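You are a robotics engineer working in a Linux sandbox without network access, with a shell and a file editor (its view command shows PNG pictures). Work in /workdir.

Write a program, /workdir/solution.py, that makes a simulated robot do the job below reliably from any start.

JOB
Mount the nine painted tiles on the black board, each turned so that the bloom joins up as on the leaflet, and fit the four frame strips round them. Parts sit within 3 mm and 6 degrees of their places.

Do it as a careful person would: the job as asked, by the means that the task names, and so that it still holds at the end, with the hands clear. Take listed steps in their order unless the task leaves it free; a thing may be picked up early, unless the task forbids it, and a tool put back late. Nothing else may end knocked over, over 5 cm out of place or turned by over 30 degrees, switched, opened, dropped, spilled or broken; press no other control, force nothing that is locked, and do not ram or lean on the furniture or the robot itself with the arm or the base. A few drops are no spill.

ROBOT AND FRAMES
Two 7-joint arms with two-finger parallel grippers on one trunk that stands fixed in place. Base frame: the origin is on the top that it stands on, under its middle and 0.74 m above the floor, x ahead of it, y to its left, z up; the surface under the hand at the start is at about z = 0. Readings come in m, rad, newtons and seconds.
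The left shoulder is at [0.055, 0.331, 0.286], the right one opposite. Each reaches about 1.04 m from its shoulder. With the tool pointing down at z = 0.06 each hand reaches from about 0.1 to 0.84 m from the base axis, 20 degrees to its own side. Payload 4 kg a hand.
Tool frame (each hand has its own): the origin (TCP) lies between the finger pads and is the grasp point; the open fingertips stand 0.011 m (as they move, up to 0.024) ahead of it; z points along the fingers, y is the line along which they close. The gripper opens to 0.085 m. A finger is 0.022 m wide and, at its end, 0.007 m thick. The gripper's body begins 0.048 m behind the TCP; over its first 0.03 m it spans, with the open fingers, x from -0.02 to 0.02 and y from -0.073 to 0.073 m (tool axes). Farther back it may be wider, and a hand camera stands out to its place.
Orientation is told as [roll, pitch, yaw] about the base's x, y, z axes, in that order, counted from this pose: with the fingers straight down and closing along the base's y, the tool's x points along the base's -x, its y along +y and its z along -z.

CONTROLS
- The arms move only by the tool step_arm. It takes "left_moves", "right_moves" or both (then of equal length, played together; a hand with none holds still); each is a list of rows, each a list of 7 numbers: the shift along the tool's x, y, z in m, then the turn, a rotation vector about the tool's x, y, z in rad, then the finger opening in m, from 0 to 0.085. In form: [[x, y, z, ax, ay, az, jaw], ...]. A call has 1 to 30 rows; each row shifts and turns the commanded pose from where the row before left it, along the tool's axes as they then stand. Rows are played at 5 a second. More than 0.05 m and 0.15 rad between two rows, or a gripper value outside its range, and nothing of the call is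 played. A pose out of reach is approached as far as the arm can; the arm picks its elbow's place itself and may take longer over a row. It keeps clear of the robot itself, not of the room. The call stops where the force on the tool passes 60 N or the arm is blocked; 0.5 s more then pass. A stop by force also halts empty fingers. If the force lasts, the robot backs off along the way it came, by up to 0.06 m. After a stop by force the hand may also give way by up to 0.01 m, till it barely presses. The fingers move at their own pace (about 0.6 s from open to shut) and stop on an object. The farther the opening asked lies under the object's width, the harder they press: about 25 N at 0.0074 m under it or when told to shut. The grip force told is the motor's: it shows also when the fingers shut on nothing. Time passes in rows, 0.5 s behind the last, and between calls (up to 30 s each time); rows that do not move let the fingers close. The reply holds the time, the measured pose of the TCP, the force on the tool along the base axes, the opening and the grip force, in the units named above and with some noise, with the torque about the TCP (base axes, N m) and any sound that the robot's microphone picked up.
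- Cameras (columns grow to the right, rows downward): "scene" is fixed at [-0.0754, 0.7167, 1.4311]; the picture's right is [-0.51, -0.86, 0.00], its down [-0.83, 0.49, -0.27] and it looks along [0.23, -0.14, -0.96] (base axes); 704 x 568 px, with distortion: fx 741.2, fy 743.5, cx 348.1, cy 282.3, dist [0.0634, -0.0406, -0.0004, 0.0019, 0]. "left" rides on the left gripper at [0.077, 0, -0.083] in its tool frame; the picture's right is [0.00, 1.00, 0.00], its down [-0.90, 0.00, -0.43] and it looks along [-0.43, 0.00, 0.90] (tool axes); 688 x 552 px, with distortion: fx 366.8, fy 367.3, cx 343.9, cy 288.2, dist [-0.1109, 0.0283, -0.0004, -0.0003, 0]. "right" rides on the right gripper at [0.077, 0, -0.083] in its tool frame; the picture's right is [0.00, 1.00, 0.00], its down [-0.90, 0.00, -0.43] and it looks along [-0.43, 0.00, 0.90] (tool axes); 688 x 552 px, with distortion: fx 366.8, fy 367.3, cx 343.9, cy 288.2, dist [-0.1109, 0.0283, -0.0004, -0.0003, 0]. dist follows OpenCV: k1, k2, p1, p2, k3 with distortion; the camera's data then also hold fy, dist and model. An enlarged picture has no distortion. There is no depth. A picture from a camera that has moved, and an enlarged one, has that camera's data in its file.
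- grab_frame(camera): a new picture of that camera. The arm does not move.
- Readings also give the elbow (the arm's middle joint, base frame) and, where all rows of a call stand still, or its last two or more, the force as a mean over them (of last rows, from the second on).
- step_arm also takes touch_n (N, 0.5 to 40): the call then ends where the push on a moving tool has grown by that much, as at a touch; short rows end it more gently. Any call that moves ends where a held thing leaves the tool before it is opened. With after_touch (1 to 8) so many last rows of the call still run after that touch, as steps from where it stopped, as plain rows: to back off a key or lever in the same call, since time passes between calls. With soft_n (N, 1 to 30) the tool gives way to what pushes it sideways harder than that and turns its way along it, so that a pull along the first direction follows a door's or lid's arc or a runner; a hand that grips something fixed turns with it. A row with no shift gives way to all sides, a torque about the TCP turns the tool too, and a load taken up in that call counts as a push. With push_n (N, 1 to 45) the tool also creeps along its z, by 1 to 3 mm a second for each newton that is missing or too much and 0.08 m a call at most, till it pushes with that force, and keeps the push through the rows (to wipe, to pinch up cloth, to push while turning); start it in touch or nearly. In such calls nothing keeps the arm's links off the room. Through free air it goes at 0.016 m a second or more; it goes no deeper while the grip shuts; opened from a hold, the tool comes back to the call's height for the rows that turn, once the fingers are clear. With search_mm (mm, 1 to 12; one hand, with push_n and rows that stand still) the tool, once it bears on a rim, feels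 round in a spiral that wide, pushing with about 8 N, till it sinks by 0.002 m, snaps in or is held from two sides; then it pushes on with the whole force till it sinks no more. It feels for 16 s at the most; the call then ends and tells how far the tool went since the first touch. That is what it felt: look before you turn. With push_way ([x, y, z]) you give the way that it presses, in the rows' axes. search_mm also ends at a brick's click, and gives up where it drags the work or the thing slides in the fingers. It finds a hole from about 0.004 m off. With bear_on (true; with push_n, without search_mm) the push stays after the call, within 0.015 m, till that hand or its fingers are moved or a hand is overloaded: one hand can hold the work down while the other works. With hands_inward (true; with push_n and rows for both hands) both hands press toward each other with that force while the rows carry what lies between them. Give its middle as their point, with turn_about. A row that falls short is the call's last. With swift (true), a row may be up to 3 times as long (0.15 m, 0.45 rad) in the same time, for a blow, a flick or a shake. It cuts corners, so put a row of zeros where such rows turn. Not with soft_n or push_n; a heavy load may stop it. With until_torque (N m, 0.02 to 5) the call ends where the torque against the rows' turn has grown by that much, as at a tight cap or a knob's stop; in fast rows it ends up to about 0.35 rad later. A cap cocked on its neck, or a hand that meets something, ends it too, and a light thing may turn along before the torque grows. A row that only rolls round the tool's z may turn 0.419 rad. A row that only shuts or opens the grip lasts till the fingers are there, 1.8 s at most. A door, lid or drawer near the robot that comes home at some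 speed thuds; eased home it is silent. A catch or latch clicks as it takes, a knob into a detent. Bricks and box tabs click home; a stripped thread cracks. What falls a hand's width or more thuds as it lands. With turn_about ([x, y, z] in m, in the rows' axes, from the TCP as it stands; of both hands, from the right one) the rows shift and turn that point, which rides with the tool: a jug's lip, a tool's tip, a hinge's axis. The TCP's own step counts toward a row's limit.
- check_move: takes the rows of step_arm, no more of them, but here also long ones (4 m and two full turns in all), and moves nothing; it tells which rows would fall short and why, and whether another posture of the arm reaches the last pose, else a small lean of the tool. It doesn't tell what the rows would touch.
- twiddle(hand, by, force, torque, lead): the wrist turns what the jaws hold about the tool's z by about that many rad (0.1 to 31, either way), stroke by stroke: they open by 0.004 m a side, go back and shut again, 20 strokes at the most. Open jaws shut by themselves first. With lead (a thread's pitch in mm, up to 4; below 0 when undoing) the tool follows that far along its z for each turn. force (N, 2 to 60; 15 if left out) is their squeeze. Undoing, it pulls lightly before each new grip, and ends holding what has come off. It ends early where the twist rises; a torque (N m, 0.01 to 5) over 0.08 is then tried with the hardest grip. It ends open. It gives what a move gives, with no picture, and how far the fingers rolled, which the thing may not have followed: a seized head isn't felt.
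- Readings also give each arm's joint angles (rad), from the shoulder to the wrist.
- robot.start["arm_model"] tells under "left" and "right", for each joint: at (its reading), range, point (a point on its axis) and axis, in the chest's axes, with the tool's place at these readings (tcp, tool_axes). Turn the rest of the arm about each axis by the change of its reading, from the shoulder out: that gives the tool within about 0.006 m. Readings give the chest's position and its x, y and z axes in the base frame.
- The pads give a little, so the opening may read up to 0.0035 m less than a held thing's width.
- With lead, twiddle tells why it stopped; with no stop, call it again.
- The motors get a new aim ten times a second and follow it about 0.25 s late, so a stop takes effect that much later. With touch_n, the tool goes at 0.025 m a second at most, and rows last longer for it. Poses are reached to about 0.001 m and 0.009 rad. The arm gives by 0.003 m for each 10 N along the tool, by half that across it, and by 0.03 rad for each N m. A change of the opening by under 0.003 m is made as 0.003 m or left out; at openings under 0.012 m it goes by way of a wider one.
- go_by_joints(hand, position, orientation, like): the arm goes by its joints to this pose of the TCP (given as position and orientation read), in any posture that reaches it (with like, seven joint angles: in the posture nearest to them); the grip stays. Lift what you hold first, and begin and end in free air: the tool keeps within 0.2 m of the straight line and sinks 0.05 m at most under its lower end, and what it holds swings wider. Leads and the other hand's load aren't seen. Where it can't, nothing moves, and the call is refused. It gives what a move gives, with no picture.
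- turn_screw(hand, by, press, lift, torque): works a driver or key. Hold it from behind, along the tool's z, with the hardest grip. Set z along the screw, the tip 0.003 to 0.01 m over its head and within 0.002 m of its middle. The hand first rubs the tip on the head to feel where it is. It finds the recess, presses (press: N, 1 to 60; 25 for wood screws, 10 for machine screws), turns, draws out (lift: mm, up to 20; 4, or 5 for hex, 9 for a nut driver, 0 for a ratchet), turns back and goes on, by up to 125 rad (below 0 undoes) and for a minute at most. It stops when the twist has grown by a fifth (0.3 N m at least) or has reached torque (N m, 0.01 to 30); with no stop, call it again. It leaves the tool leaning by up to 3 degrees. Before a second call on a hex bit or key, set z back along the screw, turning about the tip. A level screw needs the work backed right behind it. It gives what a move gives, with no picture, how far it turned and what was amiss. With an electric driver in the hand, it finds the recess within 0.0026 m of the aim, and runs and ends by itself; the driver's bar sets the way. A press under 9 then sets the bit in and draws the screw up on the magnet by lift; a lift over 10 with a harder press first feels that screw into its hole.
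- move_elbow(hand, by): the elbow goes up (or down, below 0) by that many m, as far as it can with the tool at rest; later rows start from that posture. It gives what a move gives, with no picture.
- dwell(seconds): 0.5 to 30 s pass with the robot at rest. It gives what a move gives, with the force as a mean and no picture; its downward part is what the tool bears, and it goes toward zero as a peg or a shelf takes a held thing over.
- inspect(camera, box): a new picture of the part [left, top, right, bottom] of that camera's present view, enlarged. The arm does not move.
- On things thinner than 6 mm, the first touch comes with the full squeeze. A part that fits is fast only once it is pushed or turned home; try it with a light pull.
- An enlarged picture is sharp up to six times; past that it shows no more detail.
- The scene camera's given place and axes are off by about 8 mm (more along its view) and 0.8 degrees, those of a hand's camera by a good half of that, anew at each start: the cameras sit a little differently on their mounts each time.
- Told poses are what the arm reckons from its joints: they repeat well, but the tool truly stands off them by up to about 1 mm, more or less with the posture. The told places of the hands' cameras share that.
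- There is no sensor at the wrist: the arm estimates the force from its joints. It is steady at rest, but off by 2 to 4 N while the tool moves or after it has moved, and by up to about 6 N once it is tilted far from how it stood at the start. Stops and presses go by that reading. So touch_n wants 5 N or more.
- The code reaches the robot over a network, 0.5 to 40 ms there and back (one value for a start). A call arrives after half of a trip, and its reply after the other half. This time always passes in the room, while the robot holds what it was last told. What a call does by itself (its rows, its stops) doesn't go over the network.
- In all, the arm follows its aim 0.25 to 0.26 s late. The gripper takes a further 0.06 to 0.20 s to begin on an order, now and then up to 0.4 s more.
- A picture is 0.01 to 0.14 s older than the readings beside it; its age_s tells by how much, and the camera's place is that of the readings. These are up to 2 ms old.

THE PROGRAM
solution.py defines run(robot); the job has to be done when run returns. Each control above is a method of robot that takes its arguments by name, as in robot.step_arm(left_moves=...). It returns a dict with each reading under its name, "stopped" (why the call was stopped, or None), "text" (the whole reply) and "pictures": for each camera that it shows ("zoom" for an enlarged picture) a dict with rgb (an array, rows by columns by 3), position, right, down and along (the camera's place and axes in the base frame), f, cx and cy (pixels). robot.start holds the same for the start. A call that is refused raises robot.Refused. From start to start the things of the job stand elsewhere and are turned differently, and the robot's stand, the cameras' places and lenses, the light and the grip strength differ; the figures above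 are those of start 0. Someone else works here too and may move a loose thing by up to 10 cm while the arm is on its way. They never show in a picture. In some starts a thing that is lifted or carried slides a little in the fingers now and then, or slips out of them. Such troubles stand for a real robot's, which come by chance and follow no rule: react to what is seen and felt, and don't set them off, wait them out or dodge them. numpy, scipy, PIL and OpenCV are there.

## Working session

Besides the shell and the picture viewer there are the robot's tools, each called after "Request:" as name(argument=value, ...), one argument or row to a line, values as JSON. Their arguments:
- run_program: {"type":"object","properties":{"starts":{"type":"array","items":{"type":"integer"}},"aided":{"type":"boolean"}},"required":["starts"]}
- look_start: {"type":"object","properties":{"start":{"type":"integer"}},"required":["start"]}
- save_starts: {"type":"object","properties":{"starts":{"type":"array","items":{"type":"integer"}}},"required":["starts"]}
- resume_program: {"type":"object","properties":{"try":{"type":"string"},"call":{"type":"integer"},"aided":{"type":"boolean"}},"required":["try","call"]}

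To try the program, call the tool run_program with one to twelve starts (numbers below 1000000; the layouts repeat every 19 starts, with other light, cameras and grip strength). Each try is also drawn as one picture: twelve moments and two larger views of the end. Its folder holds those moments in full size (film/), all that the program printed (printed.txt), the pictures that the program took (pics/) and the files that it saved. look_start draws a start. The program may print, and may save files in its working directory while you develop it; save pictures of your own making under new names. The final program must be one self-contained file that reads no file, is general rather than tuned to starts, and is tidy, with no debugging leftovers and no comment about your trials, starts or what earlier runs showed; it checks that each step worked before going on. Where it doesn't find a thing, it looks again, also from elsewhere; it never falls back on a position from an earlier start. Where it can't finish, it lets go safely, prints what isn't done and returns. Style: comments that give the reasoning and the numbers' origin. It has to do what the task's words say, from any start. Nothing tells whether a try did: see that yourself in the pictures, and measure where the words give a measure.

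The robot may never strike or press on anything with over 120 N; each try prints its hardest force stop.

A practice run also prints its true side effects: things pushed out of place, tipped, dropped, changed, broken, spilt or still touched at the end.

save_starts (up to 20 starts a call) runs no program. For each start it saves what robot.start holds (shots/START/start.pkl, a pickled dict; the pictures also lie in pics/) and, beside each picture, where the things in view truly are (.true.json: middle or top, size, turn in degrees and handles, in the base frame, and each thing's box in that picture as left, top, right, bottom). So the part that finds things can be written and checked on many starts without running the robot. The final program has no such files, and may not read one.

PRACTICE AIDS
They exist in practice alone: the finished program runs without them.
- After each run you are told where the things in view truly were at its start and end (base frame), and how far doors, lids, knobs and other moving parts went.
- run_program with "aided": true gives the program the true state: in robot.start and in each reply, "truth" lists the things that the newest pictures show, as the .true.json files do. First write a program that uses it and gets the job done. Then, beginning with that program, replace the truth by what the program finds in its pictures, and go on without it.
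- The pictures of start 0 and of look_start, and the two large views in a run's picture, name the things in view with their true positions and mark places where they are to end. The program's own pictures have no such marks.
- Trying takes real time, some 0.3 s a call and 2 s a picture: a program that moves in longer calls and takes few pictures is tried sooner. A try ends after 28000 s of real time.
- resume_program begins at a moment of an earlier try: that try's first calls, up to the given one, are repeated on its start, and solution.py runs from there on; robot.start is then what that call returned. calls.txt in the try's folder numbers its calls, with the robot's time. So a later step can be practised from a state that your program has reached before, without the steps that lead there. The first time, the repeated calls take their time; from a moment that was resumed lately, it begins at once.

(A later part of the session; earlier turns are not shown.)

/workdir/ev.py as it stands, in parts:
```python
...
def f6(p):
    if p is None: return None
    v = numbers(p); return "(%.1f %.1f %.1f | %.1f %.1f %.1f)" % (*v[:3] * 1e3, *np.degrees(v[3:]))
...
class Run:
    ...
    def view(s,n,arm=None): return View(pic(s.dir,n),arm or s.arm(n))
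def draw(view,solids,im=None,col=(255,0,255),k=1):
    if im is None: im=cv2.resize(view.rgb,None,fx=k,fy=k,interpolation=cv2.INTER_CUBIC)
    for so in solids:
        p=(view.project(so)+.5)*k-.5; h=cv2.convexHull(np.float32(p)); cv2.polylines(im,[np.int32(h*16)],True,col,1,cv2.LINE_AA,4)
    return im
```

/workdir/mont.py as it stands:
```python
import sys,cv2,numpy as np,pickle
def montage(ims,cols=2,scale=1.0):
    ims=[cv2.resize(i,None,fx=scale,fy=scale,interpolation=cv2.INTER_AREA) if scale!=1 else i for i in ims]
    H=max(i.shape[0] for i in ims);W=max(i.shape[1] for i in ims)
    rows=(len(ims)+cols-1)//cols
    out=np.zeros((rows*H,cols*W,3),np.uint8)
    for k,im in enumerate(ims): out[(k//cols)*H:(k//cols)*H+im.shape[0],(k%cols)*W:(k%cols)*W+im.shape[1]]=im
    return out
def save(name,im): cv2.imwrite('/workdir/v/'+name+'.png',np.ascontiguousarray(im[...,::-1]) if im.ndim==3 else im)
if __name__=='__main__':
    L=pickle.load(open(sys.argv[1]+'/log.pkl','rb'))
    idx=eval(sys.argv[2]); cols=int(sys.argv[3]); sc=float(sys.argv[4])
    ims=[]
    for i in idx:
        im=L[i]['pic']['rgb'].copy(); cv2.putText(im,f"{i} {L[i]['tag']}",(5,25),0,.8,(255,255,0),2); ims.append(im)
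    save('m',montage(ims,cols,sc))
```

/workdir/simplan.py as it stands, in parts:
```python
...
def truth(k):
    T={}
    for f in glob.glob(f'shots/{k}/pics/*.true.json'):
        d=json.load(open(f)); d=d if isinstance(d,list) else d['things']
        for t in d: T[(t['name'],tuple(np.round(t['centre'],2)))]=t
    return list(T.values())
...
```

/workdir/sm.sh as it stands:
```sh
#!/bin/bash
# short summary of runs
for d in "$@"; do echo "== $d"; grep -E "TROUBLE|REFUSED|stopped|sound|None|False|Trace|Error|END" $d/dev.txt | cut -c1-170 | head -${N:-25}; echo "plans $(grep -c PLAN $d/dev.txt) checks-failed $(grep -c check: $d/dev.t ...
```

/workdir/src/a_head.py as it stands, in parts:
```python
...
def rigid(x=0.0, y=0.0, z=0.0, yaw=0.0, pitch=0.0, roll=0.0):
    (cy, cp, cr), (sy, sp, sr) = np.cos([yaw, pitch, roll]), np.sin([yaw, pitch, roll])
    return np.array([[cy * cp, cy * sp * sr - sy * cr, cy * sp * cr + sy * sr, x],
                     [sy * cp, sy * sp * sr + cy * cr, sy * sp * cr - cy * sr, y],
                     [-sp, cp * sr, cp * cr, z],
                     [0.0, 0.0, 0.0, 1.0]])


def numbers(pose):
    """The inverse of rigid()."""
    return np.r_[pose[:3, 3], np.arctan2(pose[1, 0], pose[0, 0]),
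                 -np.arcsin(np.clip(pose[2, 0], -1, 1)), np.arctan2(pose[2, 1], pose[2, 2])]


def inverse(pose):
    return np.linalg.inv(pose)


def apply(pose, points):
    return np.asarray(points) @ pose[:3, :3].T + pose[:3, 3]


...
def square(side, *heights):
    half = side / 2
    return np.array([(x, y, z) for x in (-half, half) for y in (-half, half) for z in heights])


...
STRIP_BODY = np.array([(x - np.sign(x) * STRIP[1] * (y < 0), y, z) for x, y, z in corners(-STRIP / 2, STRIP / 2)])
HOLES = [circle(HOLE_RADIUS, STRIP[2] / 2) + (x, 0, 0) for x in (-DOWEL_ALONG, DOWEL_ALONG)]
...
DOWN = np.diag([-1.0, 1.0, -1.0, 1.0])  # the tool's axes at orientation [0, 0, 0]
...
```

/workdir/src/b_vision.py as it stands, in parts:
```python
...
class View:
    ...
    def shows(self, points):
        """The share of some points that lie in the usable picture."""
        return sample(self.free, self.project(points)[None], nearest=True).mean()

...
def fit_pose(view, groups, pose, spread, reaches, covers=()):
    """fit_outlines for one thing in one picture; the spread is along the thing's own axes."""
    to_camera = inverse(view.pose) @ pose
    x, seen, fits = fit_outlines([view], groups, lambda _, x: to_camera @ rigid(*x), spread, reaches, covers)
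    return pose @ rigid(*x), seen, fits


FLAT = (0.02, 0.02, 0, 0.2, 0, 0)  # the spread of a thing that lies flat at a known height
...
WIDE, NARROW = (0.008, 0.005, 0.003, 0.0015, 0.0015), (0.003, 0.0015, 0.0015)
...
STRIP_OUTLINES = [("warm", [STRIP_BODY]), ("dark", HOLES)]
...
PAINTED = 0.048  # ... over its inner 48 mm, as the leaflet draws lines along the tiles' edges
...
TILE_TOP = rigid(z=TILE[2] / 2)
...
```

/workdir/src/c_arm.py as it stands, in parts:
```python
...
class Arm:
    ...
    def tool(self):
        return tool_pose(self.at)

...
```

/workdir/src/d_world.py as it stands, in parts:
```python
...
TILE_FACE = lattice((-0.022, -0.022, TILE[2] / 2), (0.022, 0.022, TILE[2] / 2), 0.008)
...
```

Request:
run_program(
  starts=[190,193,199,202],
  aided=true,
)

```text
start 190: the program ran to its end; ended at 402 s after 290 calls; force stops 0; side effects: none; picture: runs/016_start190/film.png
truly, at the start (base frame, m): black mounting board middle [0.39, 0.431, 0.018], turned -91.0 degrees; blue bloom tile middle [0.26, 0.903, 0.01], turned 149.0 degrees; purple bloom tile middle [0.292, 0.803, 0.01], turned -45.0 degrees; pink bloom tile middle [0.104, 0.656, 0.01], turned 49.0 degrees; teal bloom tile middle [0.381, 0.615, 0.01], turned 56.0 degrees; white bloom tile middle [0.095, 0.77, 0.01], turned 28.0 degrees; red bloom tile middle [0.19, 0.411, 0.01], turned 38.0 degrees; green bloom tile middle [0.107, 0.52, 0.01], turned 130.0 degrees; yellow bloom tile middle [0.552, 0.828, 0.01], turned -95.0 degrees; orange bloom tile middle [0.384, 0.718, 0.01], turned 35.0 degrees; oak frame strip middle [0.392, 0.265, 0.011], turned 3.0 degrees; oak frame strip middle [0.368, 0.214, 0.011], turned -175.0 degrees; oak frame strip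 middle [0.38, 0.154, 0.011], turned -4.0 degrees; oak frame strip middle [0.289, 0.072, 0.011], turned -6.0 degrees; painted clock face middle [0.358, -0.085, 0.048], turned -90.0 degrees; face rest middle [0.358, -0.085, 0.023], turned -90.0 degrees
truly, at the end (base frame, m): black mounting board middle [0.39, 0.431, 0.018], turned -91.0 degrees; blue bloom tile middle [0.325, 0.498, 0.023], turned -91.0 degrees; purple bloom tile middle [0.324, 0.432, 0.023], turned -91.0 degrees; pink bloom tile middle [0.323, 0.367, 0.023], turned -91.0 degrees; teal bloom tile middle [0.391, 0.497, 0.023], turned -91.0 degrees; white bloom tile middle [0.39, 0.432, 0.023], turned -91.0 degrees; red bloom tile middle [0.389, 0.365, 0.023], turned -91.0 degrees; green bloom tile middle [0.457, 0.495, 0.023], turned -91.0 degrees; yellow bloom tile middle [0.552, 0.828, 0.01], turned -95.0 degrees; orange bloom tile middle [0.455, 0.364, 0.023], turned -91.0 degrees; oak frame strip middle [0.392, 0.265, 0.011], turned 3.0 degrees; oak frame strip middle [0.368, 0.214, 0.011], turned -175.0 degrees; oak frame strip middle [0.38, 0.154, 0.011], turned -4.0 degrees; oak frame strip middle [0.289, 0.072, 0.011], turned -6.0 degrees; leaflet middle [0.661, 0.476, 0.133], turned -88.0 degrees; pin holder middle [0.403, -0.533, 0.013], turned -90.0 degrees
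Trouble: the left arm found no way aside
Trouble: the left arm found no way aside
Trouble: the left arm found no way aside
Not done: the tile for row 1, column 2 is not mounted.
Not done: frame strip 1 is not mounted.
Not done: frame strip 2 is not mounted.
Not done: frame strip 3 is not mounted.
Not done: frame strip 4 is not mounted.

start 193: the program ran to its end; ended at 2059 s after 1283 calls; force stops 0; side effects: none; picture: runs/016_start193/film.png
truly, at the start (base frame, m): black mounting board middle [0.368, -0.01, 0.018], turned -90.0 degrees; blue bloom tile middle [0.363, 0.354, 0.01], turned 162.0 degrees; purple bloom tile middle [0.255, 0.326, 0.01], turned 16.0 degrees; pink bloom tile middle [0.496, 0.369, 0.01], turned -110.0 degrees; teal bloom tile middle [0.443, 0.251, 0.01], turned -73.0 degrees; white bloom tile middle [0.166, 0.259, 0.01], turned -131.0 degrees; red bloom tile middle [0.128, 0.111, 0.01], turned 174.0 degrees; green bloom tile middle [0.349, 0.27, 0.01], turned 97.0 degrees; yellow bloom tile middle [0.33, 0.171, 0.01], turned 163.0 degrees; orange bloom tile middle [0.424, 0.16, 0.01], turned -38.0 degrees; oak frame strip middle [0.436, -0.18, 0.011], turned 172.0 degrees; oak frame strip middle [0.362, -0.237, 0.011], turned -179.0 degrees; oak frame strip middle [0.302, -0.298, 0.011], turned -9.0 degrees; oak frame strip middle [0.386, -0.44, 0.011], turned -168.0 degrees; leaflet middle [0.677, 0.006, 0.133], turned -89.0 degrees
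truly, at the end (base frame, m): black mounting board middle [0.36, -0.014, 0.018], turned -91.0 degrees; blue bloom tile middle [0.295, 0.054, 0.023], turned -91.0 degrees; purple bloom tile middle [0.294, -0.012, 0.023], turned -91.0 degrees; pink bloom tile middle [0.293, -0.078, 0.023], turned -91.0 degrees; teal bloom tile middle [0.361, 0.052, 0.023], turned -91.0 degrees; white bloom tile middle [0.359, -0.014, 0.023], turned -91.0 degrees; red bloom tile middle [0.359, -0.08, 0.023], turned -91.0 degrees; green bloom tile middle [0.427, 0.05, 0.023], turned -92.0 degrees; yellow bloom tile middle [0.425, -0.015, 0.023], turned -91.0 degrees; orange bloom tile middle [0.424, -0.081, 0.023], turned -91.0 degrees; oak frame strip middle [0.357, -0.127, 0.024], turned 179.0 degrees; oak frame strip middle [0.247, -0.011, 0.024], turned 88.0 degrees; oak frame strip middle [0.466, -0.015, 0.046], turned -91.0 degrees; oak frame strip middle [0.473, -0.017, 0.024], turned -91.0 degrees; painted clock face middle [0.361, -0.547, 0.048], turned -89.0 degrees; face rest middle [0.358, -0.535, 0.023], turned -90.0 degrees
Trouble: the board is not where it was
Trouble: frame strip 1 would not go down into its place
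Trouble: frame strip 4 would not go down into its place
Trouble: frame strip 4 would not go down into its place
Trouble: frame strip 4 would not go down into its place
Trouble: frame strip 4 would not go down into its place
Trouble: the left arm did not arrive: stopped in row 6 (left hand): the held thing left the tool; the commanded pose is now the measured one
Trouble: the left arm did not arrive: stopped in row 7 (left hand): the held thing left the tool; the commanded pose is now the measured one
Trouble: frame strip 4 would not go down into its place
Trouble: the board is not where it was
Trouble: the jaws did not close on frame strip 1
Not done: frame strip 1 is not mounted.
Not done: frame strip 3 is not mounted.
Not done: frame strip 4 is not mounted.

start 199: the program ran to its end; ended at 964 s after 691 calls; force stops 0; side effects: none; picture: runs/016_start199/film.png
truly, at the start (base frame, m): black mounting board middle [0.245, 0.148, 0.018], turned 7.0 degrees; blue bloom tile middle [0.436, 0.453, 0.01], turned -159.0 degrees; purple bloom tile middle [0.561, 0.521, 0.01], turned -31.0 degrees; pink bloom tile middle [0.169, 0.421, 0.01], turned 22.0 degrees; teal bloom tile middle [0.517, 0.331, 0.01], turned 169.0 degrees; white bloom tile middle [0.141, 0.562, 0.01], turned 105.0 degrees; red bloom tile middle [0.319, 0.586, 0.01], turned 91.0 degrees; green bloom tile middle [0.357, 0.439, 0.01], turned 91.0 degrees; yellow bloom tile middle [0.438, 0.355, 0.01], turned 170.0 degrees; orange bloom tile middle [0.638, 0.397, 0.01], turned 138.0 degrees; oak frame strip middle [0.357, -0.171, 0.011], turned -19.0 degrees; oak frame strip middle [0.304, -0.049, 0.011], turned -5.0 degrees; oak frame strip middle [0.473, 0.106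, 0.011], turned -94.0 degrees; oak frame strip middle [0.352, -0.285, 0.011], turned -4.0 degrees; leaflet middle [0.642, 0.024, 0.133], turned -100.0 degrees
truly, at the end (base frame, m): black mounting board middle [0.245, 0.148, 0.018], turned 7.0 degrees; blue bloom tile middle [0.171, 0.206, 0.023], turned -83.0 degrees; purple bloom tile middle [0.18, 0.14, 0.023], turned -83.0 degrees; pink bloom tile middle [0.188, 0.075, 0.023], turned -83.0 degrees; teal bloom tile middle [0.237, 0.214, 0.023], turned -82.0 degrees; white bloom tile middle [0.246, 0.148, 0.023], turned -83.0 degrees; red bloom tile middle [0.254, 0.082, 0.023], turned -83.0 degrees; green bloom tile middle [0.303, 0.222, 0.023], turned -83.0 degrees; yellow bloom tile middle [0.311, 0.156, 0.023], turned -83.0 degrees; orange bloom tile middle [0.319, 0.091, 0.023], turned -83.0 degrees; oak frame strip middle [0.231, 0.26, 0.024], turned 7.0 degrees; oak frame strip middle [0.259, 0.036, 0.024], turned -173.0 degrees; oak frame strip middle [0.357, 0.162, 0.024], turned -83.0 degrees; oak frame strip middle [0.133, 0.135, 0.024], turned 97.0 degrees; clock movement middle [0.268, -0.775, 0.025], turned -84.0 degrees; pin holder middle [0.403, -0.833, 0.013], turned -90.0 degrees
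Trouble: the board is not where it was
Trouble: the left arm did not arrive: it fell short
Not done: frame strip 3 is not mounted.

start 202: the program ran to its end; ended at 1095 s after 721 calls; force stops 0; side effects: none; picture: runs/016_start202/film.png
truly, at the start (base frame, m): black mounting board middle [0.234, 0.129, 0.018], turned -98.0 degrees; blue bloom tile middle [0.232, 0.333, 0.01], turned 65.0 degrees; purple bloom tile middle [0.371, 0.443, 0.01], turned 118.0 degrees; pink bloom tile middle [0.268, 0.458, 0.01], turned -159.0 degrees; teal bloom tile middle [0.447, 0.291, 0.01], turned -115.0 degrees; white bloom tile middle [0.268, 0.556, 0.01], turned 5.0 degrees; red bloom tile middle [0.494, 0.414, 0.01], turned 165.0 degrees; yellow bloom tile middle [0.36, 0.585, 0.01], turned 70.0 degrees; orange bloom tile middle [0.616, 0.461, 0.01], turned 136.0 degrees; oak frame strip middle [0.358, -0.035, 0.011], turned 0.0 degrees; oak frame strip middle [0.348, -0.077, 0.011], turned 0.0 degrees; oak frame strip middle [0.406, -0.124, 0.011], turned -4.0 degrees; oak frame strip middle [0.315, -0.231, 0.011], turned 148.0 degrees; leaflet middle [0.63, 0.135, 0.133], turned -84.0 degrees
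truly, at the end (base frame, m): black mounting board middle [0.234, 0.129, 0.018], turned -99.0 degrees; blue bloom tile middle [0.178, 0.204, 0.023], turned -99.0 degrees; purple bloom tile middle [0.168, 0.138, 0.023], turned -99.0 degrees; pink bloom tile middle [0.159, 0.074, 0.023], turned -100.0 degrees; teal bloom tile middle [0.243, 0.194, 0.023], turned -99.0 degrees; white bloom tile middle [0.234, 0.129, 0.023], turned -100.0 degrees; red bloom tile middle [0.224, 0.063, 0.023], turned -99.0 degrees; green bloom tile middle [0.309, 0.184, 0.023], turned -99.0 degrees; yellow bloom tile middle [0.299, 0.118, 0.023], turned -99.0 degrees; orange bloom tile middle [0.289, 0.053, 0.023], turned -99.0 degrees; oak frame strip middle [0.345, 0.113, 0.024], turned -98.0 degrees; oak frame strip middle [0.217, 0.017, 0.024], turned 171.0 degrees; oak frame strip middle [0.122, 0.145, 0.024], turned 81.0 degrees; oak frame strip middle [0.251, 0.241, 0.024], turned -8.0 degrees; clock movement middle [0.268, -0.775, 0.025], turned -84.0 degrees; pin holder middle [0.403, -0.833, 0.013], turned -90.0 degrees
Trouble: the jaws did not close on the tile for row 2, column 2
Trouble: the board is not where it was
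Not done: frame strip 4 is not mounted.
```

```bash
cd /workdir && ./sm.sh runs/016_*
```

```text
== runs/016_start190
[80 p22 57s] calib right False (0.0 0.0 0.0 | 0.0 -0.0 0.0) board (390.0 431.5 -0.2 | -91.0 -0.0 0.0) true(390 431 18 | -91 t0) [1226, 1102, 828]/[1302, 1230, 912]
[88 p24 102s] found yellow None 
[116 p30 129s]   track teal False (380.5 615.2 10.0 | 55.9 -0.0 0.0) true(381 615 10 | 56 t0) m0.97
[215 p50 207s]   track purple False (292.0 803.4 10.0 | -44.5 -0.0 0.0) true(292 803 10 | -45 t0) m0.97
[290 p64 259s] END {'t_check_move': 12, 't_step_arm': 139, 't_grab_frame': 46, 't_inspect': 0}
plans 8 checks-failed 4
== runs/016_start193
[97 p29 140s]   track yellow False (329.6 169.6 10.0 | 163.2 -0.0 0.0) true(330 171 10 | 163 t0) m0.97
[97 p29 140s]   track purple False (254.5 325.7 10.0 | 15.9 -0.0 0.0) true(255 326 10 | 16 t0) m0.96
[121 p34 158s]   track orange False (424.2 163.9 21.1 | -37.9 4.4 0.9) true(424 160 10 | -38 t0) m0.84
[139 p36 178s]   stopped: stopped in row 2 (left hand): it sank and bears again, or is held from two  [[-0.3, 0.2, -0.8]]
[139 p36 178s]   FEEL stopped in row 2 (left hand): it sank and bears again, or is held from two sides; the commanded pose is now the measured one
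[144 p38 182s]   board False (368.6 -10.5 0.5 | -89.8 -0.0 0.0) true(363 -9 18 | -90 t0) [36, 65, 10]/[67, 183, 65]
[144 p38 182s] TROUBLE in carry_out the board is not where it was
[162 p41 194s]   board False (368.6 -10.5 0.5 | -89.8 -0.0 0.0) true(363 -9 18 | -90 t0) [132, 80, 33]/[228, 183, 160]
[269 p63 271s]   track purple False (256.0 328.7 10.0 | 16.6 -0.0 0.0) true(255 326 10 | 16 t0) m0.96
[424 p90 398s] TROUBLE in carry_out frame strip 1 would not go down into its place
[490 p103 451s]   SEAT strip3 False ['(1.9 -1.4 -0.2 | -0.4 -0.5 -8.5)']
[490 p103 456s] PLAN strip3 True None
[510 p106 497s]   FEEL None
[525 p108 525s]   FEEL None
[540 p110 554s]   FEEL None
[546 p111 557s] TROUBLE in carry_out frame strip 4 would not go down into its place
[564 p114 574s] PLAN strip3 True None
[607 p121 641s]   FEEL None
[616 p123 650s]   SEAT strip1 False ['(-0.5 -4.2 0.0 | -0.1 -0.0 0.0)']
[616 p123 657s] PLAN strip3 True None
[616 p123 665s] PLAN strip1 True None
[638 p126 710s]   FEEL None
[653 p128 744s]   FEEL None
[668 p130 777s]   FEEL None
[674 p131 781s] TROUBLE in carry_out frame strip 4 would not go down into its place
plans 63 checks-failed 0
== runs/016_start199
[106 p29 150s]   track blue False (437.7 452.9 10.0 | -158.3 -0.0 0.0) true(436 453 10 | -159 t0) m0.99
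[130 p34 168s]   track blue False (437.7 452.9 10.0 | -158.3 -0.0 0.0) true(436 453 10 | -159 t0) m0.17
[284 p63 295s]   SEAT blue False ['(-1.6 -0.8 5.7 | 0.1 3.6 -4.1)']
[414 p87 403s]   board False (245.4 147.4 -0.7 | -82.9 -0.0 0.0) true(245 148 18 | 7 t0) [17, 24]/[50, 29]
[414 p87 403s] TROUBLE in carry_out the board is not where it was
[446 p91 426s] TROUBLE in settle the left arm did not arrive: it fell short
[540 p108 503s]   SEAT strip3 False ['(0.1 -1.1 -1.1 | -0.1 -0.9 -7.6)']
[540 p108 507s] PLAN strip3 True None
[540 p108 512s] PLAN strip3 False None
[588 p122 550s] PLAN strip3 True None
[588 p122 555s] PLAN strip3 False None
[637 p136 598s] PLAN strip3 True None
[637 p136 602s] PLAN strip3 False None
[684 p150 656s] PLAN strip3 True None
[684 p150 665s] PLAN strip3 False None
[691 p150 674s] END {'t_check_move': 50, 't_step_arm': 327, 't_grab_frame': 103, 't_inspect': 0}
plans 25 checks-failed 15
== runs/016_start202
[111 p28 152s] PLAN green True None
[114 p29 170s] PLAN green True None
[138 p34 201s] PLAN green True None
[163 p39 238s] PLAN green True None
[187 p44 262s] PLAN green True None
[197 p45 269s] TROUBLE in carry_out the jaws did not close on the tile for row 2, column 2
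[205 p47 281s] PLAN green True None
[232 p52 307s] PLAN green True None
[252 p55 328s]   board False (235.1 127.6 -0.8 | -99.4 -0.0 0.0) true(234 129 18 | -98 t0) [55, 49, 42]/[107, 124, 98]
[252 p55 328s] TROUBLE in carry_out the board is not where it was
[271 p58 349s] PLAN green True None
[280 p59 358s]   track pink False (266.0 458.7 10.0 | -159.5 -0.0 0.0) true(268 458 10 | -159 t0) m0.96
[302 p63 385s] PLAN green True None
[327 p68 410s] PLAN green True None
[357 p73 438s] PLAN green True None
[390 p78 468s] PLAN green True None
[397 p78 476s] PLAN green False left (-0.0 -10.0 19.9 | -90.0 28.6 0.0) 0.070 None (284.8 545.5 10.0 | 149.3 0.0 0.0) lift [0. 0.]
[425 p82 504s]   SEAT green False []
[561 p107 602s]   SEAT strip4 False ['(1.2 -0.9 -0.6 | -0.1 -0.6 -7.0)']
[561 p107 607s] PLAN strip4 True None
[561 p107 613s] PLAN strip4 False None
[609 p121 662s] PLAN strip4 True None
[609 p121 668s] PLAN strip4 False None
[661 p135 713s] PLAN strip4 True None
[661 p135 718s] PLAN strip4 False None
plans 38 checks-failed 11
```

View /workdir/runs/016_start199/film.png

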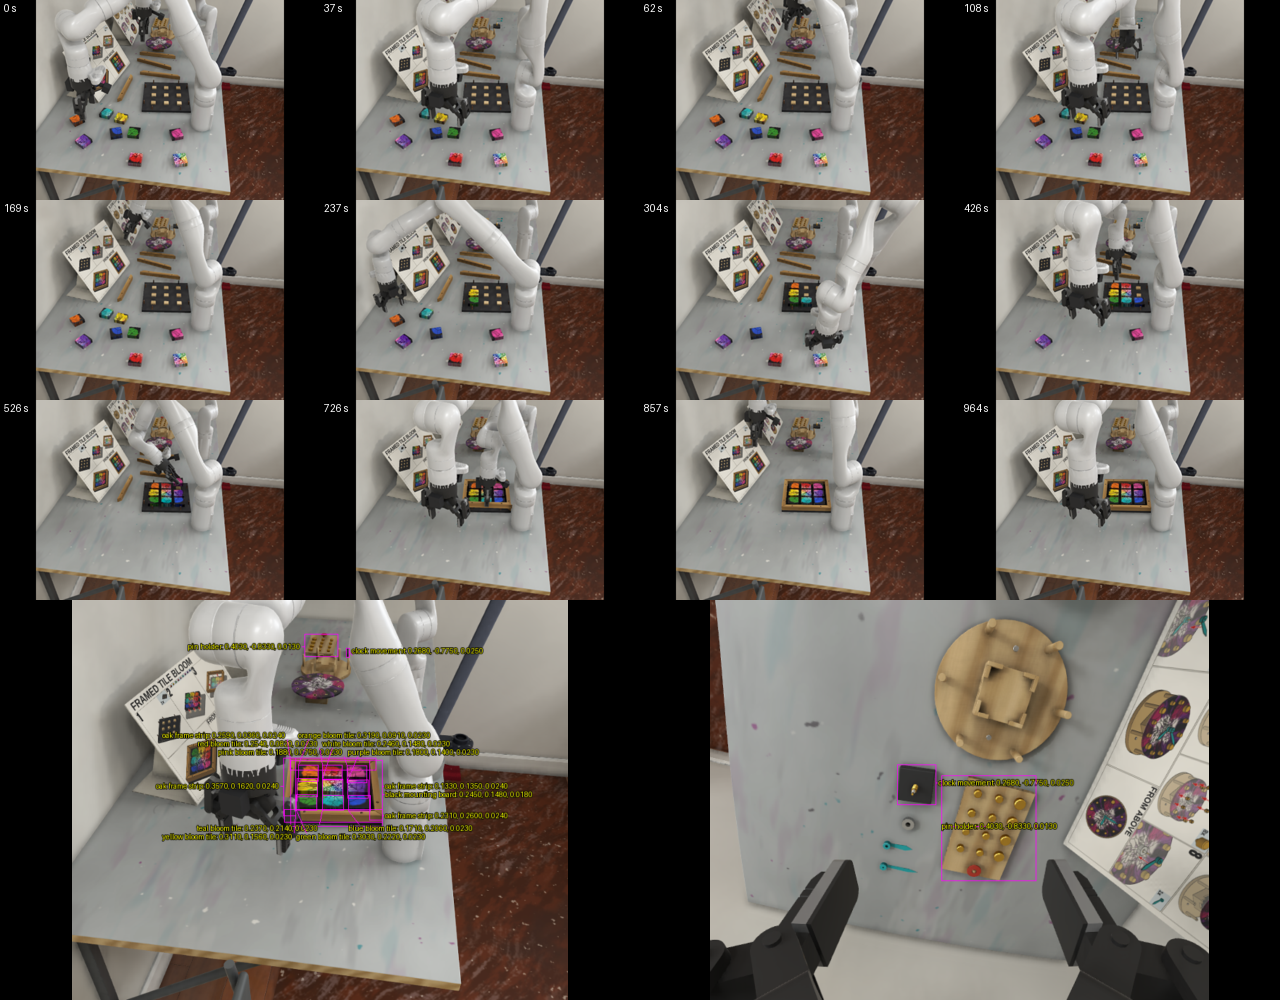

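```bash
cd /workdir && python3 - <<'EOF'
from simplan import *
for k in range(19):
    T=truth(k); b=[t for t in T if 'mounting' in t['name']][0]; L=[t for t in T if 'leaflet' in t['name']]
    print(k,b['centre'][:2],b['yaw'],[(t['centre'][:2],t['yaw']) for t in L])
print(b)
EOF
```

```text
0 [0.39, 0.431] -91.0 []
1 [0.328, -0.137] -89.0 [([0.6, -0.054], -98.0)]
2 [0.347, 0.054] -91.0 [([0.594, -0.041], -90.0)]
3 [0.368, -0.01] -90.0 [([0.677, 0.006], -89.0)]
4 [0.35, -0.06] -93.0 [([0.613, -0.11], -94.0)]
5 [0.242, -0.081] 177.0 [([0.671, -0.09], -89.0)]
6 [0.4, -0.069] -93.0 [([0.668, -0.024], -94.0)]
7 [0.362, -0.074] -84.0 [([0.663, -0.066], -90.0)]
8 [0.389, -0.001] -89.0 [([0.679, -0.115], -88.0)]
9 [0.245, 0.148] 7.0 [([0.642, 0.024], -100.0)]
10 [0.326, 0.069] 178.0 [([0.666, 0.193], -92.0)]
11 [0.412, 0.018] -90.0 [([0.662, 0.132], -91.0)]
12 [0.234, 0.129] -98.0 [([0.63, 0.135], -84.0)]
13 [0.392, 0.033] 170.0 [([0.662, -0.037], -90.0)]
14 [0.326, -0.095] -79.0 [([0.628, -0.032], -90.0)]
15 [0.38, -0.058] -88.0 [([0.668, -0.076], -90.0)]
16 [0.374, 0.439] -90.0 []
17 [0.397, -0.002] -97.0 [([0.673, -0.048], -94.0)]
18 [0.366, 0.002] -86.0 [([0.669, 0.026], -89.0)]
{'name': 'black mounting board', 'centre': [0.366, 0.002, 0.018], 'size': [0.244, 0.244, 0.035], 'yaw': -86.0, 'tilt': 0, 'foot_top_z': [0.0, 0.035], 'box': [-26, -10, 174, 226]}
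```

```bash
cd /workdir && sed -n '1,17p' runs/016_start190/dev.txt | cut -c1-200; tail -12 runs/016_start190/dev.txt | cut -c1-220; echo; awk -F'[][ ]' '$2>=120 && $2<=166' runs/016_start193/dev.txt | cut -c1-170
```

```text
[49 p14 37s] survey 14 board (386.5 432.8 0.0 | -91.2 0.0 0.0) panel (599.4 373.8 60.0 | -88.1 -0.0 60.0) disc (351.6 -89.5 2.3 | 0.0 -0.0 0.0)
[70 p20 49s] calib left True (-0.1 2.7 -9.9 | -0.2 -0.1 -0.0) board (390.0 431.5 -0.2 | -91.0 -0.0 0.0) true(390 431 18 | -91 t0) [1226, 1102, 828]/[1302, 1230, 912]
[80 p22 57s] calib right False (0.0 0.0 0.0 | 0.0 -0.0 0.0) board (390.0 431.5 -0.2 | -91.0 -0.0 0.0) true(390 431 18 | -91 t0) [1226, 1102, 828]/[1302, 1230, 912]
[88 p24 65s] leaflet (599.0 373.1 62.9 | -87.7 -0.1 60.0) [92]/[92]
[88 p24 102s] found green (107.6 519.4 10.0 | 129.9 -0.0 0.0) true(107 520 10 | 130 t0)
[88 p24 102s] found yellow None 
[88 p24 102s] found orange (384.0 718.9 10.0 | 35.2 -0.0 0.0) true(384 718 10 | 35 t0)
[88 p24 102s] found teal (380.5 615.2 10.0 | 55.9 -0.0 0.0) true(381 615 10 | 56 t0)
[88 p24 102s] found white (94.9 770.4 10.0 | 27.6 -0.0 0.0) true(95 770 10 | 28 t0)
[88 p24 102s] found red (190.1 411.8 10.0 | 37.4 -0.0 0.0) true(190 411 10 | 38 t0)
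[88 p24 102s] found blue (261.3 903.4 10.0 | 148.8 -0.0 0.0) true(260 903 10 | 149 t0)
[88 p24 102s] found purple (292.0 803.4 10.0 | -44.5 -0.0 0.0) true(292 803 10 | -45 t0)
[88 p24 102s] found pink (104.8 656.6 10.0 | 48.6 -0.0 0.0) true(104 656 10 | 49 t0)
[88 p24 102s] found strip1 (380.2 154.1 11.0 | -4.0 -0.0 0.0) true(380 154 11 | -4 t0)
[88 p24 102s] found strip2 (368.5 214.5 11.0 | -174.3 -0.0 0.0) true(368 214 11 | -175 t0)
[88 p24 102s] found strip3 (392.2 265.2 11.0 | 2.9 -0.0 0.0) true(392 265 11 | 3 t0)
[88 p24 102s] found strip4 (289.3 72.1 11.0 | -6.3 -0.0 0.0) true(289 72 11 | -6 t0)
[273 p62 250s]   inhand (322.9 366.9 56.4 | -90.9 0.2 0.2) true(323 366 56 | -91 t0) g (-0.1 0.0 19.8 | 0.0 0.1 0.0) m0.98
[273 p62 250s]   board True (390.0 431.9 -0.2 | -91.1 -0.0 0.0) true(390 431 18 | -91 t0) [50, 37, 30]/[52, 46, 31]
[279 p62 253s]   lower -0.1 0.1 -0.0|3 4 2 > -0.2 -0.7 0.2|3 4 2 
[280 p63 254s]   inhand (322.7 366.3 27.8 | -90.9 0.2 0.2) true(323 366 28 | -91 t0) g (-0.1 0.0 19.8 | 0.0 0.1 0.0) m0.98
[284 p64 256s]   board True (390.0 431.5 -0.2 | -91.0 -0.0 0.0) true(390 431 18 | -91 t0) [124, 29, 91]/[128, 42, 93]
[284 p64 256s]   track pink True (323.1 367.5 23.0 | -91.0 -0.0 0.0) true(323 367 23 | -91 t0) m0.98
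[284 p64 256s]   SEAT pink True ['(-0.8 0.3 0.2 | 0.0 -0.0 0.0)']
[285 p64 257s]   check: left hand would fall short: row 3, 4 (row 3: joint 6, 7 at its end (1 is at the shoulder); short by 0.018 m and 0.157 rad; another
[286 p64 257s]   check: left hand would fall short: row 3, 4 (row 3: joint 6, 7 at its end (1 is at the shoulder); short by 0.018 m and 0.157 rad; another
[287 p64 258s]   check: left hand would fall short: row 3, 4 (row 3: joint 6, 7 at its end (1 is at the shoulder); short by 0.018 m and 0.157 rad; another
[290 p64 259s]   check: left hand would fall short: row 3, 4 (row 3: joint 6, 7 at its end (1 is at the shoulder); short by 0.018 m and 0.157 rad; another
[290 p64 259s] END {'t_check_move': 12, 't_step_arm': 139, 't_grab_frame': 46, 't_inspect': 0}

[121 p34 158s]   track yellow True (330.0 169.5 10.0 | 163.1 -0.0 0.0) true(330 171 10 | 163 t0) m0.84
[121 p34 158s]   track orange False (424.2 163.9 21.1 | -37.9 4.4 0.9) true(424 160 10 | -38 t0) m0.84
[126 p34 160s]   lower 0.2 0.2 0.2|2 3 -4 > 0.4 -0.4 0.0|2 3 -4 
[129 p35 163s]   inhand (331.4 168.9 58.5 | 163.2 0.2 -0.2) true(330 170 57 | 164 t0) g (1.2 0.0 18.2 | -0.0 -0.0 0.0) m0.96
[131 p36 167s]   inhand (434.8 -10.9 57.3 | -89.8 0.1 0.1) true(434 -12 48 | -90 t1) g (1.2 0.0 18.2 | -0.0 -0.0 0.0) m0.96
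[131 p36 167s]   board True (368.6 -10.5 0.5 | -89.8 -0.0 0.0) true(368 -10 18 | -90 t0) [63, 138, 52]/[68, 185, 67]
[138 p36 171s]   lower -0.2 0.5 -0.3|-1 5 0 > -0.1 0.7 8.4|-1 3 2 touch
[139 p36 178s]   stopped: stopped in row 2 (left hand): it sank and bears again, or is held from two  [[-0.3, 0.2, -0.8]]
[139 p36 178s]   FEEL stopped in row 2 (left hand): it sank and bears again, or is held from two sides; the commanded pose is now the measured one
[141 p37 180s]   inhand (429.1 -8.2 33.1 | -90.4 -0.7 0.5) true(429 -9 23 | -90 t1) g (1.2 0.0 18.2 | -0.0 -0.0 0.0) [63, 138, 52]/[68, 185, 67]
[144 p38 182s]   inhand (434.6 -9.7 57.0 | -89.8 0.0 0.1) true(434 -11 48 | -90 t0) g (1.2 0.0 18.2 | -0.0 -0.0 0.0) [63, 138, 52]/[68, 185, 67]
[144 p38 182s]   board False (368.6 -10.5 0.5 | -89.8 -0.0 0.0) true(363 -9 18 | -90 t0) [36, 65, 10]/[67, 183, 65]
[144 p38 182s] TROUBLE in carry_out the board is not where it was
[147 p39 185s]   inhand (330.0 168.7 57.1 | 163.1 0.1 0.1) true(328 170 48 | 163 t0) g (1.2 0.0 18.2 | -0.0 -0.0 0.0) [36, 65, 10]/[67, 183, 65]
[152 p39 189s]   lower -0.1 -0.1 -0.5|1 1 2 > 0.2 -0.3 11.5|1 3 3 touch
[153 p39 189s]   lower  > 0.0 0.0 27.7|0 0 0 touch
[159 p40 192s] found yellow (328.9 168.7 10.0 | 163.2 -0.0 0.0) true(328 170 10 | 163 t0)
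[162 p41 194s]   board False (368.6 -10.5 0.5 | -89.8 -0.0 0.0) true(363 -9 18 | -90 t0) [132, 80, 33]/[228, 183, 160]
[162 p41 195s]   board True (363.7 -9.5 0.0 | -89.9 -0.0 0.0) true(363 -9 18 | -90 t0) [222, 148, 135]/[227, 183, 160]
[162 p41 195s]   track green True (431.1 57.6 23.0 | -90.1 -0.0 0.0) true(430 57 23 | -90 t0) m0.96
[162 p41 195s]   SEAT green True ['(-1.0 1.5 0.0 | -0.2 -0.0 0.0)']
[163 p41 195s] PLAN orange True left (0.0 0.0 19.8 | 90.0 -0.0 0.0) 0.070 0 (429.8 -75.4 23.0 | -89.9 -0.0 0.0) lift [0. 0.]
[165 p42 197s]   track orange True (424.5 161.1 10.0 | -37.7 -0.0 0.0) true(424 160 10 | -38 t0) m0.91
[165 p42 197s]   track yellow True (328.8 168.6 10.0 | 163.3 -0.0 0.0) true(328 170 10 | 163 t0) m0.83
[165 p42 197s]   track teal True (443.8 252.2 10.0 | -72.4 -0.0 0.0) true(443 251 10 | -73 t0) m0.96
[166 p42 198s] PLAN orange True left (0.0 0.0 19.8 | 90.0 -0.0 0.0) 0.070 0 (429.8 -75.4 23.0 | -89.9 -0.0 0.0) lift [0. 0.]
```

```bash
cd /workdir && cat > t7.py <<'EOF'
from ev import *
r=Run('016_start193'); ims=[]
for p in (35,36,37):
    v=r.view(p); e=r.looks[p+1]; pose=e['poses'][1][0]
    g=rigid(0.0012,0,0.0182)@DOWN
    pose=v.tool@inverse(g)
    im=v.rgb.copy(); im[v.free==0]//=2
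    print(p,v.shows(apply(pose,TILE_FACE)), r.looks[p]['opening'])
    im=draw(v,[apply(pose@TILE_TOP,square(PAINTED,0))],im=im)
    ims.append(cv2.resize(im[280:580,230:540],None,fx=1.4,fy=1.4))
save('m',np.hstack(ims))
EOF
python3 t7.py
```

```text
35 0.8775510204081632 0.052
36 0.8775510204081632 0.052
37 0.8775510204081632 0.052
```

View /workdir/v/m.png

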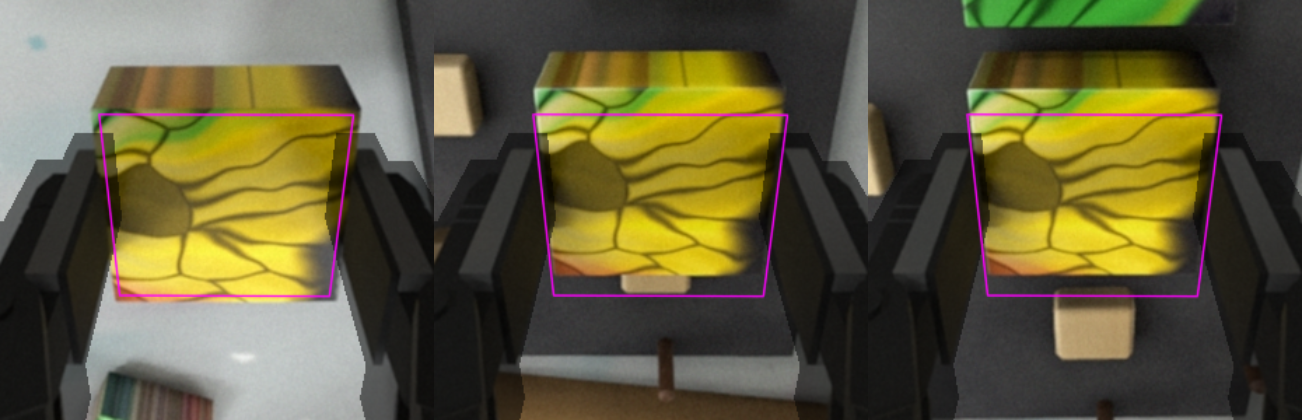

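```bash
cd /workdir && awk -F'[][ ]' '$2>=360 && $2<=530' runs/016_start193/dev.txt | grep -v "SEAT.*True\|track [a-rt-z].*True\|stopped" | cut -c1-165 | head -70
```

```text
[361 p79 341s]   inhand (328.7 169.0 56.8 | 163.5 -0.2 -0.0) true(329 170 57 | 163 t0) g (0.0 0.4 20.1 | 90.0 0.2 -0.0) m0.94
[364 p80 347s]   inhand (428.9 -8.8 54.0 | -89.4 0.2 0.5) true(429 -8 53 | -89 t1) g (0.0 1.7 22.5 | 90.0 1.1 -0.0) m0.95
[364 p80 347s]   board True (363.5 -9.9 0.0 | -89.9 -0.0 0.0) true(363 -9 18 | -90 t0) [66, 0, 62]/[70, 0, 65]
[370 p80 351s]   lower -0.2 -0.2 -0.5|-2 3 5 > -0.4 0.5 -0.5|-2 3 5 
[371 p81 351s]   inhand (428.8 -9.1 25.8 | -90.0 0.4 -0.2) true(429 -9 25 | -90 t1) g (0.0 1.7 22.5 | 90.0 1.1 -0.0) m0.95
[375 p82 354s]   board True (363.4 -9.5 0.0 | -89.9 -0.0 0.0) true(363 -9 18 | -90 t0) [132, 0, 95]/[138, 0, 99]
[381 p82 360s] PLAN strip1 True right (-70.0 0.0 24.5 | 0.0 -0.0 0.0) 0.036 3 (363.6 -122.5 24.0 | -179.9 -0.0 0.0) lift [0.   0.02]
[386 p83 363s]   track strip1 True (386.1 -441.2 11.0 | -167.3 -0.0 0.0) true(386 -440 11 | -168 t0) [86, 13]/[113, 22]
[391 p83 365s]   lower 0.2 0.3 0.0|-1 0 -5 > -0.0 0.1 -0.2|-2 0 -7 
[394 p84 369s]   inhand (386.5 -421.6 58.6 | -167.4 -0.1 -0.1) true(386 -420 58 | -168 t0) g (-70.0 -0.4 24.3 | 0.1 0.2 -0.3) [60, 16]/[60, 16]
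[396 p85 373s]   inhand (362.8 -152.6 65.9 | -179.7 1.8 0.2) true(363 -151 69 | 180 t0) g (-71.5 -0.2 25.4 | -0.1 -1.5 -0.8) [62, 16]/[62, 16]
[396 p85 373s]   board True (362.9 -9.5 0.0 | -89.7 -0.0 0.0) true(363 -9 18 | -90 t0) [39, 45]/[61, 67]
[402 p85 378s]   lower 0.3 0.0 0.7|-3 0 -5 > -0.1 -0.9 -0.2|-3 0 -5 
[403 p86 379s]   inhand (363.8 -122.9 30.6 | -179.6 -2.1 -0.4) true(363 -122 30 | 180 t2) g (-69.9 0.0 24.3 | -0.2 0.5 -0.6) [59, 13]/[59, 16]
[406 p87 382s]   inhand (362.9 -153.4 64.6 | -179.4 1.8 0.2) true(363 -152 68 | 180 t0) g (-71.4 -0.2 25.5 | -0.3 -1.2 -0.8) [59, 16]/[61, 16]
[406 p87 382s]   board True (362.7 -9.5 0.0 | -89.7 -0.0 0.0) true(363 -9 18 | -90 t0) [33, 42]/[60, 66]
[412 p87 387s]   lower -0.9 -0.5 0.8|3 2 1 > -0.3 -0.3 -0.3|3 0 1 
[413 p88 388s]   inhand (364.0 -122.7 30.0 | -179.5 -1.6 0.0) true(364 -122 30 | 180 t2) g (-69.9 0.1 24.2 | -0.3 0.3 -0.8) [60, 13]/[60, 16]
[416 p89 391s]   inhand (362.5 -152.9 65.3 | -179.4 1.5 0.2) true(363 -152 68 | 180 t0) g (-71.4 -0.1 25.4 | -0.4 -1.3 -0.8) [60, 16]/[62, 16]
[416 p89 391s]   board True (362.6 -9.8 0.0 | -89.6 -0.0 0.0) true(363 -9 18 | -90 t0) [41, 41]/[61, 67]
[422 p89 396s]   lower 0.6 0.0 -0.0|1 2 2 > -0.3 -0.8 -0.0|1 2 3 
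[423 p90 397s]   inhand (364.0 -123.5 30.2 | -179.5 -1.5 -0.0) true(363 -122 30 | 180 t2) g (-69.9 0.0 24.2 | -0.3 0.3 -0.7) [59, 13]/[59, 16]
[424 p90 398s] TROUBLE in carry_out frame strip 1 would not go down into its place
[427 p91 402s]   inhand (385.7 -441.7 59.6 | -167.5 -0.6 -0.1) true(385 -440 59 | -168 t0) g (-69.8 -0.5 24.2 | -0.3 0.7 -0.3) [56, 16]/[56, 16]
[432 p91 406s]   lower 0.1 0.1 0.5|-4 1 -5 > -0.0 -0.1 2.3|-4 -5 -4 
[433 p91 407s]   lower  > -0.1 -0.2 25.5|0 4 -1 touch
[439 p92 411s] found strip1 (386.7 -440.6 11.0 | -167.3 -0.0 0.0) true(386 -440 11 | -168 t0)
[442 p93 413s]   board True (365.4 -8.3 0.0 | -89.5 -0.0 0.0) true(363 -9 18 | -90 t0) [221, 133]/[228, 160]
[443 p93 414s] PLAN strip2 True right (0.0 0.0 24.5 | 0.0 -0.0 0.0) 0.036 3 (366.3 -121.3 24.0 | -179.5 -0.0 0.0) lift [0. 0.]
[445 p94 416s]   track strip2 True (436.6 -179.7 11.0 | 172.2 -0.0 0.0) true(436 -180 11 | 172 t0) [113, 32]/[142, 32]
[445 p94 416s]   track strip3 True (363.1 -238.9 11.0 | -178.2 -0.0 0.0) true(362 -237 11 | -179 t0) [52, 16]/[69, 16]
[450 p94 418s]   lower -0.6 0.5 0.0|-5 0 -1 > -0.2 0.2 -0.2|-5 -2 -1 
[453 p95 421s]   inhand (436.6 -180.3 58.2 | 172.3 -0.2 -0.1) true(436 -180 58 | 172 t0) g (0.2 -0.4 24.3 | -0.3 0.2 0.0) [64, 27]/[64, 32]
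[455 p96 423s]   inhand (366.9 -150.7 68.7 | -179.6 0.6 -0.4) true(365 -151 68 | 180 t0) g (0.3 -0.4 23.2 | -0.4 -0.6 0.2) [61, 31]/[62, 32]
[455 p96 423s]   board True (363.3 -8.4 0.0 | -89.6 -0.0 0.0) true(363 -9 18 | -90 t0) [75, 49]/[86, 72]
[461 p96 427s]   lower 0.2 0.1 -0.2|-1 1 -3 > 0.3 -0.4 -0.1|-1 1 -3 
[462 p97 428s]   inhand (364.3 -121.3 30.0 | -179.6 0.2 -0.3) true(363 -122 29 | 180 t0) g (0.3 -0.3 23.1 | -0.5 -0.7 0.3) [54, 26]/[61, 32]
[466 p98 431s]   board True (363.6 -8.7 0.0 | -89.5 -0.0 0.0) true(363 -9 18 | -90 t0) [84, 40]/[91, 60]
[466 p98 431s]   track strip2 True (363.8 -121.0 24.0 | -179.6 -0.0 0.0) true(363 -122 24 | 180 t0) [130, 19]/[142, 32]
[467 p98 432s] PLAN strip3 True right (0.0 0.0 24.5 | 0.0 -0.0 0.0) 0.036 2 (250.6 -9.7 24.0 | 90.5 -0.0 0.0) lift [0. 0.]
[469 p99 434s]   track strip3 True (362.8 -237.5 11.0 | -178.3 -0.0 0.0) true(362 -237 11 | -179 t0) [112, 32]/[143, 32]
[469 p99 434s]   track strip4 True (303.4 -299.0 11.0 | -8.8 -0.0 0.0) true(302 -298 11 | -9 t0) [62, 16]/[91, 16]
[474 p99 437s]   lower 0.4 0.0 -0.3|0 -3 2 > -0.7 0.1 0.2|0 -5 2 
[477 p100 439s]   inhand (362.3 -238.1 58.7 | -178.1 -0.1 0.1) true(361 -238 58 | -179 t0) g (-0.2 -0.5 23.9 | -0.2 0.3 0.0) [63, 31]/[63, 32]
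[479 p101 443s]   inhand (221.7 -9.7 68.3 | 90.7 0.5 0.1) true(221 -10 67 | 90 t0) g (-0.2 -0.5 23.4 | -0.3 -0.1 0.1) [62, 23]/[62, 32]
[479 p101 443s]   board True (365.2 -7.2 0.0 | -89.5 -0.0 0.0) true(363 -9 18 | -90 t0) [57, 15]/[59, 35]
[485 p101 448s]   lower 0.2 0.2 0.1|-6 2 -1 > -0.5 -0.2 0.2|-4 2 -1 
[486 p102 448s]   inhand (252.0 -8.4 29.7 | 90.3 0.4 -0.1) true(251 -8 28 | 90 t0) g (-0.1 -0.1 23.0 | -0.4 -0.4 0.1) [55, 16]/[59, 32]
[490 p103 451s]   board True (365.2 -8.1 0.0 | -89.3 -0.0 0.0) true(363 -9 18 | -90 t0) [47, 28]/[51, 36]
[490 p103 451s]   track strip3 True (253.6 -7.6 23.8 | 90.4 -0.5 -8.5) true(251 -8 24 | 90 t0) [129, 32]/[134, 32]
[490 p103 451s]   SEAT strip3 False ['(1.9 -1.4 -0.2 | -0.4 -0.5 -8.5)']
[490 p103 456s] PLAN strip3 True None
[491 p103 458s] PLAN strip4 True right (20.0 -0.0 24.5 | 180.0 -0.0 0.0) 0.036 2 (252.2 -9.5 24.0 | 90.7 -0.0 0.0) lift [0. 0.]
[493 p104 460s]   track strip4 True (302.6 -297.9 11.0 | -8.8 -0.0 0.0) true(302 -298 11 | -9 t0) [107, 32]/[140, 32]
[498 p104 462s]   lower -0.3 -0.0 -0.3|-4 0 -2 > 0.1 -0.4 -0.1|-5 2 -2 
[501 p105 465s]   inhand (302.0 -298.6 58.1 | -8.6 -0.2 -0.0) true(301 -298 58 | -9 t0) g (20.0 0.5 24.0 | 179.5 -0.1 -0.1) [81, 14]/[82, 16]
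[503 p106 468s]   inhand (223.5 -9.5 65.0 | 90.6 -1.5 -0.1) true(221 -10 68 | 90 t0) g (20.6 0.5 26.3 | 179.5 -1.5 -0.2) [86, 14]/[86, 30]
[503 p106 468s]   board True (365.3 -6.5 0.0 | -89.6 -0.0 0.0) true(363 -9 18 | -90 t0) [59, 19]/[60, 29]
[509 p106 473s]   lower 0.0 0.2 -0.4|4 1 4 > 0.3 0.3 16.9|4 7 2 touch
[510 p106 497s]   FEEL None
[512 p107 499s]   inhand (251.0 -7.7 46.2 | 90.7 -0.0 -0.2) true(248 -8 46 | 90 t0) g (20.5 1.0 22.5 | 179.3 -1.6 -0.3) [73, 8]/[84, 26]
[518 p108 502s]   inhand (221.0 -7.3 65.9 | 90.4 -1.2 -0.1) true(219 -8 68 | 90 t0) g (21.0 0.5 24.2 | 179.5 -2.8 -0.5) [89, 16]/[89, 32]
[518 p108 502s]   board True (365.3 -6.4 0.0 | -89.6 -0.0 0.0) true(363 -9 18 | -90 t0) [58, 21]/[59, 30]
[524 p108 505s]   lower -0.2 0.3 -0.0|2 -1 -2 > -0.1 0.7 15.3|4 8 1 touch
[525 p108 525s]   FEEL None
[527 p109 527s]   inhand (249.8 -7.0 46.0 | 90.4 0.1 -0.2) true(247 -7 46 | 89 t0) g (21.3 1.5 21.2 | 179.1 -2.5 -0.5) [71, 5]/[81, 21]
```

```bash
cd /workdir && cat > t7.py <<'EOF'
from ev import *
ims=[]
for key,p,k in (('016_start193',103,11),('016_start202',107,12)):
    r=Run(key); v=r.view(p); e=r.looks[p+1]; pose=e['poses'][k][0]
    x,y,z,yaw,_,_=numbers(pose)
    flat,seen,fits=fit_pose(v,STRIP_OUTLINES,rigid(x,y,0.024,yaw),FLAT,WIDE); print(f6(pose),f6(flat),fits,seen)
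    im=draw(v,[apply(flat,s) for s in [STRIP_BODY]+HOLES],k=2,col=(0,255,0))
    im=draw(v,[apply(pose,s) for s in [STRIP_BODY]+HOLES],im=im,k=2)
    ims.append(im[60:1200:,560:980]); ims.append(cv2.resize(v.rgb,None,fx=2,fy=2,interpolation=cv2.INTER_CUBIC)[60:1200,620:920])
save('m',np.hstack(ims))
EOF
python3 t7.py
```

```text
(253.6 -7.6 23.8 | 90.4 -0.5 -8.5) (252.9 -7.7 24.0 | 90.4 -0.0 0.0) [127   9] [142  32]
(250.1 238.5 22.6 | -9.1 -0.6 -7.0) (250.1 239.3 24.0 | -9.2 -0.0 0.0) [132  17] [139  32]
```

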